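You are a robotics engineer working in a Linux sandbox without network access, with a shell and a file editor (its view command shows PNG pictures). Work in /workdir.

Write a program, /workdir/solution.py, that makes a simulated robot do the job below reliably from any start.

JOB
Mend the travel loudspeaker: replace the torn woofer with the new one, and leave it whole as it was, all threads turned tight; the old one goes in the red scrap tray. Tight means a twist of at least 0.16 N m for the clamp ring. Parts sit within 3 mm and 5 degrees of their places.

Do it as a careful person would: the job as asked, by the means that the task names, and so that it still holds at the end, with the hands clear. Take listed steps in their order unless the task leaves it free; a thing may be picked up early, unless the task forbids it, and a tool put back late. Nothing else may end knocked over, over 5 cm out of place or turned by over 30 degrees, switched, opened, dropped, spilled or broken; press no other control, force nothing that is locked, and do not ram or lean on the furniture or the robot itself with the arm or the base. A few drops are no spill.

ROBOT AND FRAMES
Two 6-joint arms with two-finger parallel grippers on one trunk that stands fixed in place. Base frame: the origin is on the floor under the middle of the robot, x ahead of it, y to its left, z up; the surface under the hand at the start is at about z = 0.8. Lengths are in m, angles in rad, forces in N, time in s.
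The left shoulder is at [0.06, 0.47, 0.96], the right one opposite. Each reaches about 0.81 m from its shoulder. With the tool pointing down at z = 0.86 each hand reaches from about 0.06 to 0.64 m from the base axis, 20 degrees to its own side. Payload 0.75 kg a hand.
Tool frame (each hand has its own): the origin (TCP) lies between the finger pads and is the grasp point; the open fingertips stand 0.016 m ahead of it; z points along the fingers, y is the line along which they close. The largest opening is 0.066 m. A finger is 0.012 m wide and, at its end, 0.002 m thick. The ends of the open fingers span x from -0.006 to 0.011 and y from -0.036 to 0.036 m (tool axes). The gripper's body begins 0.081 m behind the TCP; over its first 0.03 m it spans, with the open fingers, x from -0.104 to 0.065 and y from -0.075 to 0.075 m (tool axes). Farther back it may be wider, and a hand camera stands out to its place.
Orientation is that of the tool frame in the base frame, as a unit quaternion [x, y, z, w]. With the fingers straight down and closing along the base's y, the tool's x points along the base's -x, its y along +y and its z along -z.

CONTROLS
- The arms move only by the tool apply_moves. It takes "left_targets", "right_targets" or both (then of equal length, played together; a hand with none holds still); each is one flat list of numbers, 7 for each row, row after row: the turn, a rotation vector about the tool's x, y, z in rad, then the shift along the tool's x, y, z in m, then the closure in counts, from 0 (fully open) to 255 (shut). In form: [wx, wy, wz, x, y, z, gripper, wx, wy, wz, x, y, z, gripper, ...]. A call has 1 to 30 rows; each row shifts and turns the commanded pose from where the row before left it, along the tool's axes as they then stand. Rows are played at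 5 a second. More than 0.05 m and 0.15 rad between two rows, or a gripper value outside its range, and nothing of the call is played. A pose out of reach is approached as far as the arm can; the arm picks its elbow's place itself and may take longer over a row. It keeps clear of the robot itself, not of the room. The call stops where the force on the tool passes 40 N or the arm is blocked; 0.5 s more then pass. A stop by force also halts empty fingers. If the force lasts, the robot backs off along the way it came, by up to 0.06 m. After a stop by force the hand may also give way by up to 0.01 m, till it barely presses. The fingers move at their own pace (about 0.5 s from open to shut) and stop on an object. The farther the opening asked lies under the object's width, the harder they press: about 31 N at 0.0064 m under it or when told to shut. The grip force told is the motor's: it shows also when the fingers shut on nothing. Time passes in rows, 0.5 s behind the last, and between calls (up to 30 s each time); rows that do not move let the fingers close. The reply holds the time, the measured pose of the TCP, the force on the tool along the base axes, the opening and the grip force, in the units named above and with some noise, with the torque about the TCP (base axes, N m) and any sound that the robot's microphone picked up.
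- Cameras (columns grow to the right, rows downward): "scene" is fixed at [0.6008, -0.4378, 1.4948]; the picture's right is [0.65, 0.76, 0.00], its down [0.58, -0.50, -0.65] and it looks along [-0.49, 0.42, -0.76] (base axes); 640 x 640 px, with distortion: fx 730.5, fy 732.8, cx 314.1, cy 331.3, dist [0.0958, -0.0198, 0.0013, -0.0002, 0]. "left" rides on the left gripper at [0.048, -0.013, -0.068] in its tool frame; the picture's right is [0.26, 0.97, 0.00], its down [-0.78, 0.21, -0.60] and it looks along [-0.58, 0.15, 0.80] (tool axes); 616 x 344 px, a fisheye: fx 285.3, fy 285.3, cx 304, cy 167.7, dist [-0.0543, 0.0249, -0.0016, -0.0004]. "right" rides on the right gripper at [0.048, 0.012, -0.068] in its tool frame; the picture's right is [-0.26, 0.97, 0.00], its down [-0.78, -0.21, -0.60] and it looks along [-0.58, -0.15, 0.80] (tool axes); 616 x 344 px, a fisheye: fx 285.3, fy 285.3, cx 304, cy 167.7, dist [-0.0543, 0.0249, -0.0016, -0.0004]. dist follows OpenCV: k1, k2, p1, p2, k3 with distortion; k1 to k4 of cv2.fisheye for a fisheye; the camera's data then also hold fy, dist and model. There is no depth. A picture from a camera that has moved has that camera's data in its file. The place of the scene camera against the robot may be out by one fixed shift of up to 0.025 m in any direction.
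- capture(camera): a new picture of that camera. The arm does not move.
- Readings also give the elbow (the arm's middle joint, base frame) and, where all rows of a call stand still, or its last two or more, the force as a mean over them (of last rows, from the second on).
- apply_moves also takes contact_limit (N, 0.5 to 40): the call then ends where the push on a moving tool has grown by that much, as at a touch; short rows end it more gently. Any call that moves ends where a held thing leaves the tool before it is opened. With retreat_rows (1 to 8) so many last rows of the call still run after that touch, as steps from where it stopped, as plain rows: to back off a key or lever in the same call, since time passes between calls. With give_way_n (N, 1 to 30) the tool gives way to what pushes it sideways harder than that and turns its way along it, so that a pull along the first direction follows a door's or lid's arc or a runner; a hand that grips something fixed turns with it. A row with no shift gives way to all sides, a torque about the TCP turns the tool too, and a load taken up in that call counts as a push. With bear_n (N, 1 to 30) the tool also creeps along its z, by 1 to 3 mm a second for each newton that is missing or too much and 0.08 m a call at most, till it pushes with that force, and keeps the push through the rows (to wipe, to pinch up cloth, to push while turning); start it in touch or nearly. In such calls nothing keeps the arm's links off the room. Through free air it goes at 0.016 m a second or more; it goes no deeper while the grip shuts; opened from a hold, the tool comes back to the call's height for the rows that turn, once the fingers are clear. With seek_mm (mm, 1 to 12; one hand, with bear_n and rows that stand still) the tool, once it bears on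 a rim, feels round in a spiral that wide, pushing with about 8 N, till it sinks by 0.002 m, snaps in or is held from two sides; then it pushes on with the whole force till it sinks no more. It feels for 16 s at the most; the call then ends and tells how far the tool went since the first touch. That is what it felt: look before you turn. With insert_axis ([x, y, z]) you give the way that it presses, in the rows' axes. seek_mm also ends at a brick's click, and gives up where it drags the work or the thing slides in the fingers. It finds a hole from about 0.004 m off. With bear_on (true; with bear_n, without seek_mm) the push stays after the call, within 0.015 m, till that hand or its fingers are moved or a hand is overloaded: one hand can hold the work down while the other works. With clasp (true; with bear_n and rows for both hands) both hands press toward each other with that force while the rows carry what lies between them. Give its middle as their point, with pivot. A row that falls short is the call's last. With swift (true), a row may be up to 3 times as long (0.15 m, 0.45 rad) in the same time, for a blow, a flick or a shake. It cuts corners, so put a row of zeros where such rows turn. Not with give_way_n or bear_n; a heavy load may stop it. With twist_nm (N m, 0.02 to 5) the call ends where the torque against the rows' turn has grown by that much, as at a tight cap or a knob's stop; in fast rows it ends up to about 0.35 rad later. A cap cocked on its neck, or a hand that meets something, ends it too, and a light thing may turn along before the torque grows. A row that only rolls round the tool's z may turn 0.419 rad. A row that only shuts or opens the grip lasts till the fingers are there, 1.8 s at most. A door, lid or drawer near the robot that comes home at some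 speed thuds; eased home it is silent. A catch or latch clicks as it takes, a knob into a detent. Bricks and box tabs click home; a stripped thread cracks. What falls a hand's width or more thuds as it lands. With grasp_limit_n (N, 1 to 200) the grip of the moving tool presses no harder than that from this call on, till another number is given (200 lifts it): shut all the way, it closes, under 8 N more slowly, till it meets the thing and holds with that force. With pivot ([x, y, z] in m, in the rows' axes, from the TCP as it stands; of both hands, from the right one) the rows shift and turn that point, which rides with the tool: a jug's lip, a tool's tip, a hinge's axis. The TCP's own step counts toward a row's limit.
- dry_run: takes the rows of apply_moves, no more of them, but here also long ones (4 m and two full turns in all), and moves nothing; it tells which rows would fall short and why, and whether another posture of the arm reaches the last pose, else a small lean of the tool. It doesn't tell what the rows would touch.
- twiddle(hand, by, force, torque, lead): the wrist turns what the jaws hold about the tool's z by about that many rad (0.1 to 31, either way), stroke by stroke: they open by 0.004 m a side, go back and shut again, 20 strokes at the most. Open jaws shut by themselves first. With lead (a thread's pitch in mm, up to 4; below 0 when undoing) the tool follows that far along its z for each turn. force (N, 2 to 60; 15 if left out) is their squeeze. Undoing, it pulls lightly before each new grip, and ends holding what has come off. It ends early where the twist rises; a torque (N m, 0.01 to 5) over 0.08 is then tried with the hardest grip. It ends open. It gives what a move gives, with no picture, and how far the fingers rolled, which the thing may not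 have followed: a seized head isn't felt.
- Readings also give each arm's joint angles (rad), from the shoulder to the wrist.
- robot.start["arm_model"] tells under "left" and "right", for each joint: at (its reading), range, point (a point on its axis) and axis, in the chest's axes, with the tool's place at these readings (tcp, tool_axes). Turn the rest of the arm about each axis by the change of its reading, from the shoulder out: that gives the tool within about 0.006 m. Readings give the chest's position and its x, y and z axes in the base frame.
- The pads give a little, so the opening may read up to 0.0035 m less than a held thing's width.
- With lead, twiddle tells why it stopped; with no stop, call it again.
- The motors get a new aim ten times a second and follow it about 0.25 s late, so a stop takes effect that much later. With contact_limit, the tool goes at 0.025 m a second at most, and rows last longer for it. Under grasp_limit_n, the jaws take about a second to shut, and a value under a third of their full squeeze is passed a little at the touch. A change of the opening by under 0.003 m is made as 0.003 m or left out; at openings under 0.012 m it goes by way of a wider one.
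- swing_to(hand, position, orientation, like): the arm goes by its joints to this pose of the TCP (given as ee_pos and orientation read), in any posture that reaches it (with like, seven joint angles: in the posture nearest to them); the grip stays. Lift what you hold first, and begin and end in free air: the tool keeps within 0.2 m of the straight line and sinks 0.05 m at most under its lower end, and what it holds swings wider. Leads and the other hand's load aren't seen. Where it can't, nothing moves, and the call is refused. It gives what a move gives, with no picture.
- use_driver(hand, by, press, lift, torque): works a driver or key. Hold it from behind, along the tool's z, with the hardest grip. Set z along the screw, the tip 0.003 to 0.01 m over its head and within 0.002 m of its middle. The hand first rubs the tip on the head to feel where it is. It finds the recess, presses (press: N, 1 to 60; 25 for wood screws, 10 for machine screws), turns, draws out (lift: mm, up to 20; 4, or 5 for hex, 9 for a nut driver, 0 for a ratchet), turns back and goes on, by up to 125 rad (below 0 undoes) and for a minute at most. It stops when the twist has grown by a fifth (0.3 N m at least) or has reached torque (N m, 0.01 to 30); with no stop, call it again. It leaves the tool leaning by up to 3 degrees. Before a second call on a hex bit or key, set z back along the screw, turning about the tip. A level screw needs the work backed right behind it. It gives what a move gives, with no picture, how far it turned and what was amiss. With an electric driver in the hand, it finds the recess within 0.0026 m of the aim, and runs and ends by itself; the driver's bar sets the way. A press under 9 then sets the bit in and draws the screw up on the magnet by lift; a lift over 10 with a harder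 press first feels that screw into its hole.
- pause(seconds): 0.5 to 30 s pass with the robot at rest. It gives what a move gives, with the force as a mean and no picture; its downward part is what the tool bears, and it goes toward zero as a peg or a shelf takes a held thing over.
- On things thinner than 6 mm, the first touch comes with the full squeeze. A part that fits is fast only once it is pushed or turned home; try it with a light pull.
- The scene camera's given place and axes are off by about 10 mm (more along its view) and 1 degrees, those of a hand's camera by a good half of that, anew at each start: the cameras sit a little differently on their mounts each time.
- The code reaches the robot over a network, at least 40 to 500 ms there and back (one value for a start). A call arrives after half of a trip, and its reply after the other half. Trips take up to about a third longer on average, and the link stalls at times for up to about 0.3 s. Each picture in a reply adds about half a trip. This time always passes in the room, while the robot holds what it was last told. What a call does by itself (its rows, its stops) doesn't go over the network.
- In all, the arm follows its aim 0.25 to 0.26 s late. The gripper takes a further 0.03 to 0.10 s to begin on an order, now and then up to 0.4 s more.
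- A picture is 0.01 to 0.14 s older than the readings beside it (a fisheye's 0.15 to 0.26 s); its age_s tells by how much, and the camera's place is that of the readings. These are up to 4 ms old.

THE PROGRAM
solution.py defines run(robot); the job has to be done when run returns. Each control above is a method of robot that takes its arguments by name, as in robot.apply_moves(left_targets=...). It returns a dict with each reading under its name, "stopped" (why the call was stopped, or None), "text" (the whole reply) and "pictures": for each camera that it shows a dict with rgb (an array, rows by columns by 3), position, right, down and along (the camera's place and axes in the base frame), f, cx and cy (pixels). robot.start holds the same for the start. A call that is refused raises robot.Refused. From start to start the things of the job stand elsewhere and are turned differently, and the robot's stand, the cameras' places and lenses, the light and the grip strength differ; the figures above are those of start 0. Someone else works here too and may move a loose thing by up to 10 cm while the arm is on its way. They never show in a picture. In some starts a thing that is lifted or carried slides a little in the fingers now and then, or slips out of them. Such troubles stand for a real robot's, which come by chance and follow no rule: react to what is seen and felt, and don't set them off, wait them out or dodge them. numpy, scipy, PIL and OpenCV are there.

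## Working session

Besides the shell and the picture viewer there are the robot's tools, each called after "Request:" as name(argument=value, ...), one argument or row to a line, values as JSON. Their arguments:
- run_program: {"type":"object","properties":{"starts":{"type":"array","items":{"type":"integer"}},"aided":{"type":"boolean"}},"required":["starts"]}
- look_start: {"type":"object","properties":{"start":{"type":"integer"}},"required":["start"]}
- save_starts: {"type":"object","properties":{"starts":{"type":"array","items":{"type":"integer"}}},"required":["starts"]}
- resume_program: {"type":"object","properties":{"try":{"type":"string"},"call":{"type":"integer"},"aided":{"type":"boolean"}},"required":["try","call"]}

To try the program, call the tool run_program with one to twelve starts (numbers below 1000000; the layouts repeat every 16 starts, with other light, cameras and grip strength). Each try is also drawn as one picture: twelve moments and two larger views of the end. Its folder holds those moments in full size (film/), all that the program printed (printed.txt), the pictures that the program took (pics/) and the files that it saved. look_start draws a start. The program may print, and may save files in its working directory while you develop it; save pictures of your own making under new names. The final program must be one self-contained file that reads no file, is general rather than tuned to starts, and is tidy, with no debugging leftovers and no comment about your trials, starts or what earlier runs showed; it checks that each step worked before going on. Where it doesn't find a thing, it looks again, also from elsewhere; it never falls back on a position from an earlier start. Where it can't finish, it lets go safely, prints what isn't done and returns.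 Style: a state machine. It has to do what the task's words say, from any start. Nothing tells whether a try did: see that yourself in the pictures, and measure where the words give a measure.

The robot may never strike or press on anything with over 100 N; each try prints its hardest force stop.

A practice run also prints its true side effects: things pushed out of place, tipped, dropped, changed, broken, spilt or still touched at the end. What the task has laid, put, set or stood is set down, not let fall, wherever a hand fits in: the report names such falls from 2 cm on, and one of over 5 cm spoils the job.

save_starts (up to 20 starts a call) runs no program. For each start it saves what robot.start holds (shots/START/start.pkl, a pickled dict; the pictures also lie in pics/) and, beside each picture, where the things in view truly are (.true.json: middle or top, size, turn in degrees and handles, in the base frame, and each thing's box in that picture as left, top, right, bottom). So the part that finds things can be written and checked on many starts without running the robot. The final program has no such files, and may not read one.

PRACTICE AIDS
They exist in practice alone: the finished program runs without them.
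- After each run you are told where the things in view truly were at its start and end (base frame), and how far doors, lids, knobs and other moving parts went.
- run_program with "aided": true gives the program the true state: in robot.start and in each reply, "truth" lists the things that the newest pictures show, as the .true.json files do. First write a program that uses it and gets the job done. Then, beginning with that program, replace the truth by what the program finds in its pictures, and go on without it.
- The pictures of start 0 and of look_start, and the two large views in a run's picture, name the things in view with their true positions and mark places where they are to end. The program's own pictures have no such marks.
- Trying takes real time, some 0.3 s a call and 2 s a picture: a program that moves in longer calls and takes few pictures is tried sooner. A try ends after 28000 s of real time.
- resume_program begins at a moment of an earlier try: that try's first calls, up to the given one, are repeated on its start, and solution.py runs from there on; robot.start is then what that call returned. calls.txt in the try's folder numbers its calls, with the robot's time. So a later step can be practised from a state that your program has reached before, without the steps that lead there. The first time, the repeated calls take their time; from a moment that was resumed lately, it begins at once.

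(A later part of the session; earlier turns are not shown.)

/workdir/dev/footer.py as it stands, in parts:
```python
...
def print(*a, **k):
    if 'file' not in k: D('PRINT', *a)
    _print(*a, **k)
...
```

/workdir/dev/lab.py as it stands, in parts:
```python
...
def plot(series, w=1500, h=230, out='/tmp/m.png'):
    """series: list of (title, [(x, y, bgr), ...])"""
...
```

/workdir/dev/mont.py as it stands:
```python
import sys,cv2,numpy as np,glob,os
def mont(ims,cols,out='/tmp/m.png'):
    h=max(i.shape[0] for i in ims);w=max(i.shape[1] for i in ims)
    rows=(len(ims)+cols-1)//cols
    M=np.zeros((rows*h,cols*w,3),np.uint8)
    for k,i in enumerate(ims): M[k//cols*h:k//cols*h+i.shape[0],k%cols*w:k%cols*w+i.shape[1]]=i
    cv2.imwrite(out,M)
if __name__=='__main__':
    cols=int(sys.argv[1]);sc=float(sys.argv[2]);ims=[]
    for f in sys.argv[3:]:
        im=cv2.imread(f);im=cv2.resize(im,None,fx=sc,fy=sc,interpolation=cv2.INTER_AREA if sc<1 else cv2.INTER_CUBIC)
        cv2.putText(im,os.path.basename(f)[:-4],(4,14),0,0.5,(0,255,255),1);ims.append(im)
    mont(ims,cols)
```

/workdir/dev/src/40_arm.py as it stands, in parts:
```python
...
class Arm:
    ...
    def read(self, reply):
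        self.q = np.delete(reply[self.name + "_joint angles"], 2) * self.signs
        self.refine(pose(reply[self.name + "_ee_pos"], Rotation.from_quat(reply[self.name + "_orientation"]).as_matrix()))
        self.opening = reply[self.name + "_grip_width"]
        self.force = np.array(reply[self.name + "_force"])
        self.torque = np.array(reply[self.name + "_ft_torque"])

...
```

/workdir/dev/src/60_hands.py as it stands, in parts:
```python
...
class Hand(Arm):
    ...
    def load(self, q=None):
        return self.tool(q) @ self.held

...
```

Request:
resume_program(
  try="031_start12",
  call=220,
)

```text
start 12: the program ran to its end; ended at 538 s after 194 calls; force stops 0; side effects: none; picture: runs/036_start12/film.png
truly, at the start (base frame, m): travel loudspeaker middle [0.349, -0.016, 0.824], turned -83.0 degrees; new woofer middle [0.248, 0.019, 0.812], turned 157.0 degrees; clamp ring middle [0.345, 0.015, 0.851], turned -83.0 degrees; round grille middle [0.345, 0.015, 0.852], turned -83.0 degrees; torn woofer middle [0.345, 0.015, 0.843], turned -83.0 degrees; red scrap tray top [0.34, 0.14, 0.804], turned -87.0 degrees; scrap tray middle [0.34, 0.14, 0.812], turned -87.0 degrees; index card middle [0.59, 0.165, 0.801], turned 0.0 degrees; rubber stamp middle [0.695, 0.135, 0.833], turned -90.0 degrees; fault note middle [0.66, 0.02, 0.802], turned -82.0 degrees; bottom cover middle [0.651, -0.1, 0.802], turned -88.0 degrees; ink pad middle [0.75, 0.195, 0.805], turned -90.0 degrees
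truly, at the end (base frame, m): travel loudspeaker middle [0.349, -0.017, 0.824], turned -83.0 degrees; new woofer middle [0.346, 0.014, 0.843], turned 163.0 degrees; clamp ring middle [0.345, 0.014, 0.856], turned -1.0 degrees; round grille middle [0.452, 0.12, 0.81], turned 1.0 degrees; torn woofer middle [0.339, 0.137, 0.816], turned -88.0 degrees; red scrap tray top [0.342, 0.138, 0.804], turned -87.0 degrees; scrap tray middle [0.342, 0.138, 0.812], turned -87.0 degrees; index card middle [0.59, 0.165, 0.801], turned 0.0 degrees; fault note middle [0.66, 0.02, 0.802], turned -82.0 degrees; bottom cover middle [0.651, -0.1, 0.802], turned -88.0 degrees; screw tray middle [0.6, -0.405, 0.804], turned -90.0 degrees; rubber stamp middle [0.695, 0.135, 0.833], turned -90.0 degrees; right-channel speaker middle [0.702, -0.392, 0.805], turned -90.0 degrees; laptop middle [0.663, -0.7, 0.813], turned -90.0 degrees
```

```bash
cd /workdir; python3 - <<'E'
exec(open('/workdir/dev/lab.py').read())
o=pickle.load(open('runs/036_start12/out.pkl','rb')); aim=np.array([x[1] for x in o]); q=np.array([x[2] for x in o]); i=np.arange(len(o))
print((q-aim)[:2]*1e3, [x[3] for x in o[95:101]])
plot([(f'j{j}',[(i,(aim[:,j]-aim[0,j])*1e3,(0,0,255)),(i,(q[:,j]-aim[0,j])*1e3,(0,0,0))]) for j in range(5)],h=180)
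E
```

```text
[[-0.51 55.7  -6.29  1.47  8.87 -1.58]
 [-1.   54.9  -6.19  2.97  8.29 -2.2 ]] [455.6, 456.7, 457.7, 458.5, 459.3, 460.1]
```

View /tmp/m.png

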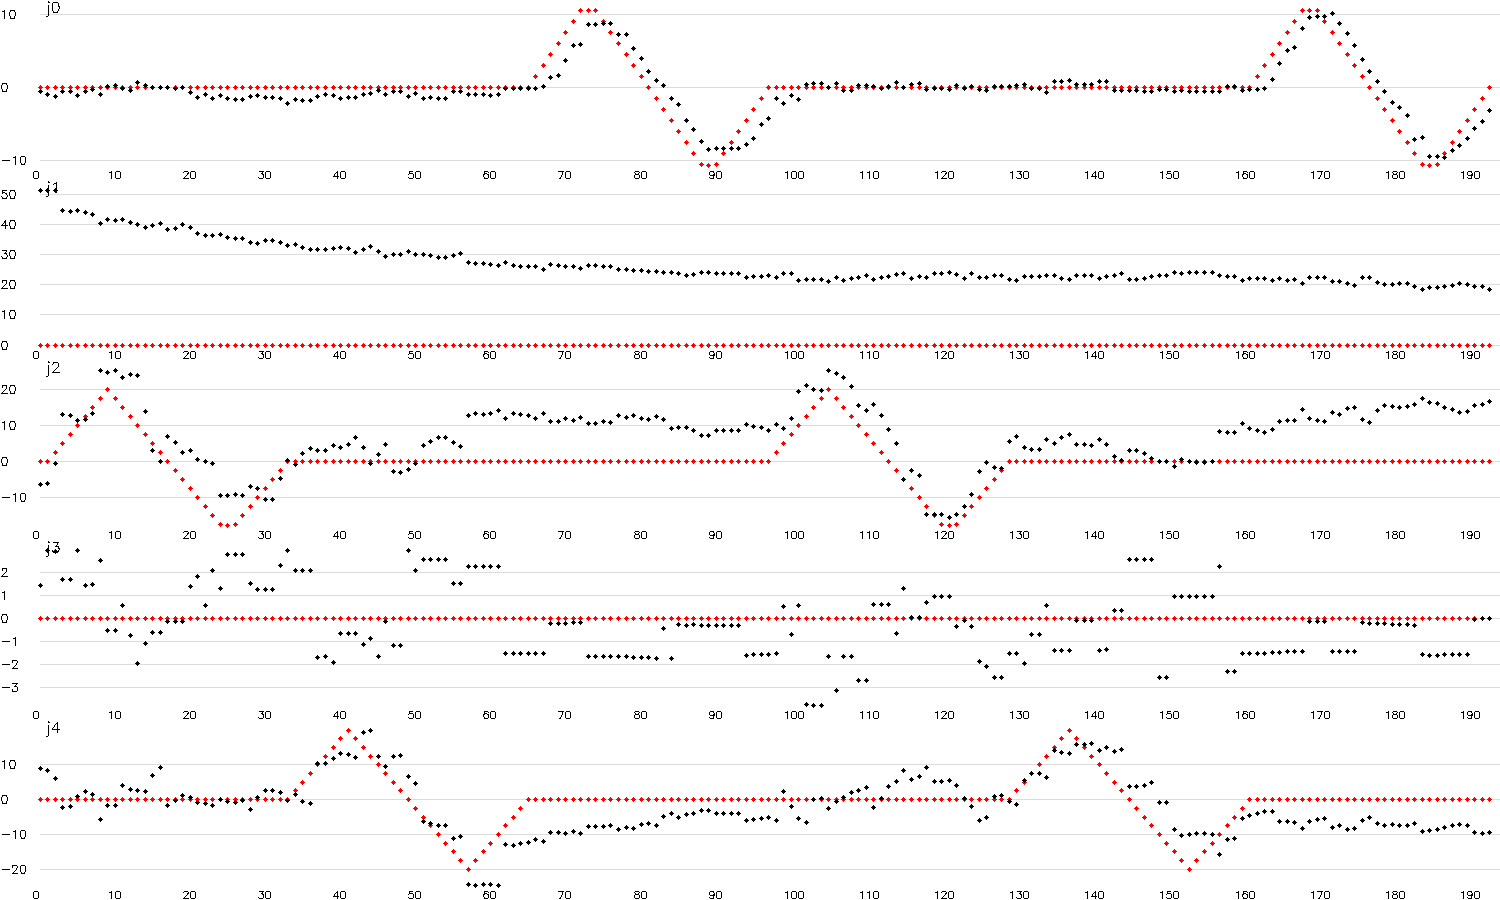

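```bash
cd /workdir; ls dev dev/src; wc -l dev/src/*; ls runs | tail -5
```

```text
dev:
brief.sh
build.sh
calls.py
cam.py
casefit.py
cycles.py
e1.py
e10.py
e11.py
e12.py
e13.py
e14.py
e15.py
e16.py
e17.py
e18.py
e19.py
e2.py
e20.py
e21.py
e22.py
e23.py
e24.py
e25.py
e26.py
e3.py
e30.py
e31.py
e4.py
e5.py
e6.py
e7.py
e8.py
e9.py
exp_common.py
fake.py
finger.pkl
fingerba.py
footer.py
handeye.py
jointfit.py
joints.py
lab.py
lib0.py
mont.py
rb.sh
ring_common.py
show.sh
src
src_v1

dev/src:
00_head.py
10_geometry.py
20_vision.py
30_things.py
40_arm.py
45_space.py
50_cell.py
60_hands.py
70_repair.py
   16 dev/src/00_head.py
  152 dev/src/10_geometry.py
  275 dev/src/20_vision.py
  273 dev/src/30_things.py
  201 dev/src/40_arm.py
   84 dev/src/45_space.py
  180 dev/src/50_cell.py
  275 dev/src/60_hands.py
  475 dev/src/70_repair.py
 1931 total
032_start12
033_start12
034_start12
035_start12
036_start12
```

```bash
cd /workdir; cat dev/src/00_head* dev/src/10_geometry* dev/src/40_arm*
```

```text
"""Replaces the woofer of a travel loudspeaker, as a state machine (see Repair, at the end).

The arms' readings are off by millimetres and degrees, so every step is aimed by the hand cameras:
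the speaker's case serves as the landmark from which the errors of the readings are learned.
"""
from collections import Counter
from dataclasses import dataclass
from enum import Enum
from functools import cached_property

import cv2
import numpy as np
from scipy import ndimage
from scipy.spatial.transform import Rotation

TABLE = 0.8
# ---------------------------------------------------------------- poses

X, Y, Z = np.eye(3)


def turn(vector):
    return Rotation.from_rotvec(np.array(vector, float)).as_matrix()


def turn_vector(matrix):
    return Rotation.from_matrix(matrix).as_rotvec()


def unit(vector):
    return vector / (np.linalg.norm(vector, axis=-1, keepdims=True) + 1e-12)


def pose(place=(0, 0, 0), axes=None):
    out = np.eye(4)
    out[:3, 3] = place
    if axes is not None:
        out[:3, :3] = axes
    return out


def flat_pose(x, y, z, yaw=0.0):
    return pose((x, y, z), turn(Z * yaw))


def yaw_of(frame):
    return np.arctan2(frame[1, 0] - frame[0, 1], frame[0, 0] + frame[1, 1])


def tilt_of(frame):
    return np.arccos(np.clip(frame[2, 2], -1, 1))


def levelled(frame):
    return flat_pose(*frame[:3, 3], yaw_of(frame))


def placed(point, axes, local):
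    """The frame with these axes whose own point `local` lies at `point`."""
    return pose(point - axes @ local, axes)


def inverse(frame):
    return pose(-frame[:3, :3].T @ frame[:3, 3], frame[:3, :3].T)


def apply(frame, points):
    return np.asarray(points) @ frame[:3, :3].T + frame[:3, 3]


def nudge(frame, step):
    """The frame shifted by step[:3] and turned about its origin by step[3:], in outer axes."""
    return pose(frame[:3, 3] + step[:3], turn(step[3:]) @ frame[:3, :3])


def shifted(frame, shift):
    return pose(frame[:3, 3] + shift, frame[:3, :3])


def gap(target, frame):
    """The step that nudges frame onto target."""
    return np.r_[target[:3, 3] - frame[:3, 3], turn_vector(target[:3, :3] @ frame[:3, :3].T)]


def apart(first, second):
    """The distance between two places as seen from above."""
    return np.linalg.norm((np.asarray(first)[..., :2] - np.asarray(second)[..., :2]), axis=-1)


def wrap(angle, period=2 * np.pi):
    return (angle + period / 2) % period - period / 2


def circle(count):
    angles = np.arange(count) * 2 * np.pi / count
    return np.c_[np.cos(angles), np.sin(angles), np.zeros(count)]


# ---------------------------------------------------------------- arm kinematics

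UPPER_ARM = np.array([0.0595, 0.0, 0.3])
FOREARM = 0.3
WRIST_TO_TCP = 0.2
JOINT_LOW = np.array([-3.054, -1.815, 0.196, -3.054, -1.832, -3.054])
JOINT_HIGH = np.array([3.054, 1.221, 3.106, 3.054, 2.199, 3.054])


def about_y(angle):
    c, s = np.cos(angle), np.sin(angle)
    return np.array([[c, 0, s], [0, 1, 0], [-s, 0, c]])


def about_z(angle):
    c, s = np.cos(angle), np.sin(angle)
    return np.array([[c, -s, 0], [s, c, 0], [0, 0, 1]])


class Chain:
    """One arm's geometry. All joints count about +z or +y, whichever the side."""

    def __init__(self, shoulder):
        self.shoulder = np.array(shoulder)

    def links(self, q):
        """Tool pose, and a point on and the direction of each joint's axis."""
        base = about_z(q[0])
        upper = base @ about_y(q[1])
        fore = upper @ about_y(q[2])
        rolled = fore @ about_z(q[3])
        hand = rolled @ about_y(q[4]) @ about_z(q[5])
        elbow = self.shoulder + upper @ UPPER_ARM
        wrist = elbow + fore[:, 2] * FOREARM
        points = np.array([self.shoulder, self.shoulder, elbow, wrist, wrist, wrist])
        axes = np.array([Z, base[:, 1], base[:, 1], fore[:, 2], rolled[:, 1], hand[:, 2]])
        return pose(wrist + hand[:, 2] * WRIST_TO_TCP, hand), points, axes

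    def forward(self, q):
        return self.links(q)[0]

    def jacobian(self, q, point=None):
        tool, points, axes = self.links(q)
        point = tool[:3, 3] if point is None else point
        return np.vstack([np.cross(axes, point - points).T, axes.T])

    def solve(self, tool, near=None):
        """Elbow-up joint angles, in the wrist posture nearest to `near`; None beyond reach."""
        reach = tool[:3, 3] - tool[:3, 2] * WRIST_TO_TCP - self.shoulder
        distance, upper = np.linalg.norm(reach), np.linalg.norm(UPPER_ARM)
        bend = (distance ** 2 - upper ** 2 - FOREARM ** 2) / (2 * upper * FOREARM)
        if abs(bend) >= 1:
            return None
        bend, offset = np.arccos(bend), np.arctan2(UPPER_ARM[0], UPPER_ARM[2])
        waist = np.arctan2(reach[1], reach[0])
        lean = (np.arctan2(np.hypot(*reach[:2]), reach[2]) - offset
                - np.arctan2(FOREARM * np.sin(bend), upper + FOREARM * np.cos(bend)))
        elbow = bend + offset
        hand = (about_z(waist) @ about_y(lean + elbow)).T @ tool[:3, :3]
        roll, pitch = np.arctan2(hand[1, 2], hand[0, 2]), np.arccos(np.clip(hand[2, 2], -1, 1))
        spin = np.arctan2(hand[2, 1], -hand[2, 0])
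        if abs(wrap(roll - (0.0 if near is None else near[3]))) > np.pi / 2:
            roll, pitch, spin = wrap(roll + np.pi), -pitch, wrap(spin + np.pi)
        q = np.array([waist, lean, elbow, roll, pitch, spin])
        return q if near is None else near + wrap(q - near)


def joint_room(q):
    """How far the nearest joint is from the end of its range."""
    return -1.0 if q is None else min((q - JOINT_LOW).min(), (JOINT_HIGH - q).min())


# ---------------------------------------------------------------- the arms

FRICTION_BAND = np.array([2.5, 18.5, 4.5, 2.5, 4.5, 3.0]) * 1e-3   # how far a joint trails its aim
LEAST_STEP = np.array([1.5, 3.0, 2.0, 2.0, 2.0, 6.0]) * 1e-3
STIFFNESS = np.array([130.0, 150.0, 370.0, 40.0, 95.0, 40.0])      # N m per rad
WRIST_ROLL = np.eye(6)[5]
WIDEST = 0.066


class Trouble(Exception):
    """A step did not work; the job goes on from what is then seen."""


class Arm:
    """One arm: its readings, the error of those readings, and moves that allow for joint friction."""

    def __init__(self, robot, name, start):
        self.robot, self.name = robot, name
        self.side = 1 if name == "left" else -1
        self.signs = np.array([-self.side, 1, 1, -self.side, 1, -self.side])
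        shoulder = np.array(start["arm_model"][name]["point"][1]) @ np.array(start["chest axes"])
        self.chain = Chain(shoulder + start["chest position"])
        self.error = np.zeros(9)        # joint offsets, then a shift of the whole arm
        self.other = None
        self.closure = 0.0
        self.heard = ""
        self.read(start)
        self.aim = self.q.copy()
        self.stated_mount = inverse(self.chain.forward(self.q)) @ View(start["pictures"][name]).frame
        self.mount = self.stated_mount

    def read(self, reply):
        self.q = np.delete(reply[self.name + "_joint angles"], 2) * self.signs
        self.refine(pose(reply[self.name + "_ee_pos"], Rotation.from_quat(reply[self.name + "_orientation"]).as_matrix()))
        self.opening = reply[self.name + "_grip_width"]
        self.force = np.array(reply[self.name + "_force"])
        self.torque = np.array(reply[self.name + "_ft_torque"])

    def refine(self, read_tool):
        """The stated tool pose is steadier than the stated joint angles."""
        weight = np.array([1, 1, 1, 0.2, 0.2, 0.2])
        rows = self.chain.jacobian(self.q) * weight[:, None]
        miss = gap(read_tool, self.chain.forward(self.q)) * weight
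        self.q = self.q + np.linalg.solve(rows.T @ rows + 1e-4 * np.eye(6), rows.T @ miss)

    def tool(self, q=None):
        """Where the tool truly is at these joint readings."""
        return shifted(self.chain.forward((self.q if q is None else q) + self.error[:6]), self.error[6:])

    def joints_for(self, tool, near=None):
        """The joint readings at which the tool truly has that pose, or None."""
        q = self.chain.solve(shifted(tool, -self.error[6:]), None if near is None else near + self.error[:6])
        return None if q is None else q - self.error[:6]

    def sag(self, q):
        lever = np.linalg.norm((self.chain.forward(q)[:3, 3] - self.chain.shoulder)[:2])
        return np.array([0, 0.047 * lever, 0.007, 0, 0, 0])

    def picture(self):
        picture = self.robot.capture(camera=self.name)["pictures"][self.name]
        self.refine(View(picture).frame @ inverse(self.stated_mount))
        return picture

    def look(self):
        picture = self.picture()
        return View(picture, self.tool() @ self.mount)

    def command(self, method, **arguments):
        reply = getattr(self.robot, method)(**arguments)
        self.read(reply)
        self.other.read(reply)
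        self.heard += str(reply.get("heard") or "")
        return reply

    def relax(self):
        """Command the pose at which the arm is at rest where it stands."""
        aim = self.q - self.sag(self.q)
        if joint_room(aim) < 0.02:
            aim = np.clip(aim, JOINT_LOW + 0.02, JOINT_HIGH - 0.02)
        tool = self.chain.forward(aim)
        self.command("swing_to", hand=self.name, position=tool[:3, 3].tolist(),
                     orientation=Rotation.from_matrix(tool[:3, :3]).as_quat().tolist(),
                     like=np.insert(aim * self.signs, 2, 0.0).tolist())
        self.aim = aim

    def play(self, aims, rest=0, **options):
        """Send the commanded pose through these joint aims; tells whether the twist limit ended the move."""
        aims = list(aims) + [aims[-1]] * rest
        rows, last, ends = [], self.aim, []
        for aim in aims:
            step = gap(self.chain.forward(aim), self.chain.forward(last))
            count = int(max(np.linalg.norm(step[:3]) / 0.045, abs(aim - last).max() / 0.14, np.linalg.norm(step[3:]) / 0.14)) + 1
            if np.allclose(aim[:5], last[:5], rtol=0, atol=1e-9):
                count = int(abs(aim[5] - last[5]) / 0.3) + 1
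            ends += list(np.linspace(last, aim, count + 1)[1:])
            last = aim
        for first, second in zip([self.aim] + ends, ends):
            step = inverse(self.chain.forward(first)) @ self.chain.forward(second)
            rows.append([*turn_vector(step[:3, :3]), *step[:3, 3], self.closure])
        for index in range(0, len(rows), 30):
            targets = {self.name + "_targets": np.ravel(rows[index:index + 30]).tolist()}
            reply = self.command("apply_moves", **targets, **options)
            self.aim = ends[index:index + 30][-1]
            if reply["stopped"] or "out of reach" in reply["text"]:
                self.relax()
                if "torque" in (reply["stopped"] or ""):
                    return True
                raise Trouble(f"the {self.name} arm was stopped: {reply['stopped'] or 'out of reach'}")
        return False

    def follow(self, path, rest=0):
        """Take the joints along the path, each aimed ahead by the band in which friction holds it."""
        lead, last, aims = np.zeros(6), self.q, []
        for q in path:
            moves = abs(q - last) > LEAST_STEP
            lead, last = np.where(moves, np.sign(q - last) * FRICTION_BAND, lead), np.where(moves, q, last)
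            if not aims and len(path) > 1:
                aims.append(self.q + lead - self.sag(self.q))
            aims.append(q + lead - self.sag(q))
        self.play(aims, rest)

    def line(self, tool, step=0.02, start=None):
        """Joint readings along a straight way to that pose, or None where the arm can't follow it."""
        q = self.q if start is None else start
        first = self.tool(q)
        way = gap(tool, first)
        count = int(max(np.linalg.norm(way[:3]) / step, np.linalg.norm(way[3:]) / 0.12)) + 1
        path = []
        for share in np.linspace(0, 1, count + 1)[1:]:
            q = self.joints_for(nudge(first, way * share), q)
            if joint_room(q) < 0.02:
                return None
            path.append(q)
        return path

    def move(self, tool, step=0.02, rest=0):
        path = self.line(tool, step)
        if path is None:
            raise Trouble(f"the {self.name} arm can't reach its next pose")
        self.follow(path, rest)

    def settle(self, tool, across=0.0006, height=0.0012, tries=8):
        """Move to the pose and trim, with as few joints as will do, until the tool is there."""
        self.move(tool, rest=1)
        allowed = np.r_[across, across, height, np.radians([0.8, 0.8, 1.5])]
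        lead, last = np.zeros(6), np.zeros(6)
        for _ in range(tries):
            miss = gap(tool, self.tool()) / allowed
            if max(np.hypot(*miss[:2]), abs(miss[2]), np.hypot(*miss[3:5]), abs(miss[5])) < 1:
                return True
            step = self.trim(self.chain.jacobian(self.q + self.error[:6]) / allowed[:, None], miss)
            lead = np.where(step * last > 0, lead + 0.6 * step, 0.8 * np.sign(step) * FRICTION_BAND)
            self.play([self.q + step + lead - self.sag(self.q)], rest=1)
            last = step
        return False

    @staticmethod
    def trim(rows, miss):
        """The joint step that best makes up the miss, given that each joint it moves adds its own scatter."""
        def outcome(used):
            step = np.zeros(6)
            step[used] = np.linalg.lstsq(rows[:, used], miss, rcond=None)[0]
            return ((rows @ step - miss) ** 2).sum() + 0.4 * ((rows * LEAST_STEP)[:, used] ** 2).sum(), step
        choices = grid(*[[False, True]] * 6)[1:]
        return min(map(outcome, choices), key=lambda found: found[0])[1]

    def set_opening(self, opening, force=200):
        self.closure = float(np.clip(255 * (1 - opening / WIDEST), 0, 255))
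        self.play([self.aim], grasp_limit_n=force)

    def grip(self):
        """Shut the fingers softly, so that they centre what they meet, and then firmly."""
        self.set_opening(0.0, force=4)
        self.play([self.aim], rest=1, grasp_limit_n=200)

    def release(self):
        self.push(0 * Z)
        self.set_opening(WIDEST)

    def holds(self, part):
        return self.closure > 0 and abs(self.opening + 0.0015 - 2 * part.radius) < 0.003

    def push(self, force, point=None, rest=1):
        """Make the tool, which something holds where it is, push with that force."""
        load = self.chain.jacobian(self.q + self.error[:6], point)[:3].T @ force / STIFFNESS
        self.play([self.q - self.sag(self.q) + load], rest)

    def roll_to(self, angle):
        self.play([self.aim + WRIST_ROLL * (angle - self.q[5])], rest=1)

    def screw(self, centre, angle, step=0.13, **options):
        """Turn the hand clockwise about the upright through `centre`, keeping up its push."""
        tool, q, aims = self.tool(), self.q, []
        for turned in np.linspace(0, angle, int(abs(angle) / step) + 2)[1:]:
            q = self.joints_for(pose(centre) @ flat_pose(0, 0, 0, -turned) @ pose(-centre) @ tool, q)
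            if joint_room(q) < 0.02:
                raise Trouble(f"the {self.name} arm can't follow the turn")
            aims.append(self.aim + q - self.q)
        return self.play(aims, rest=1, **options)
```

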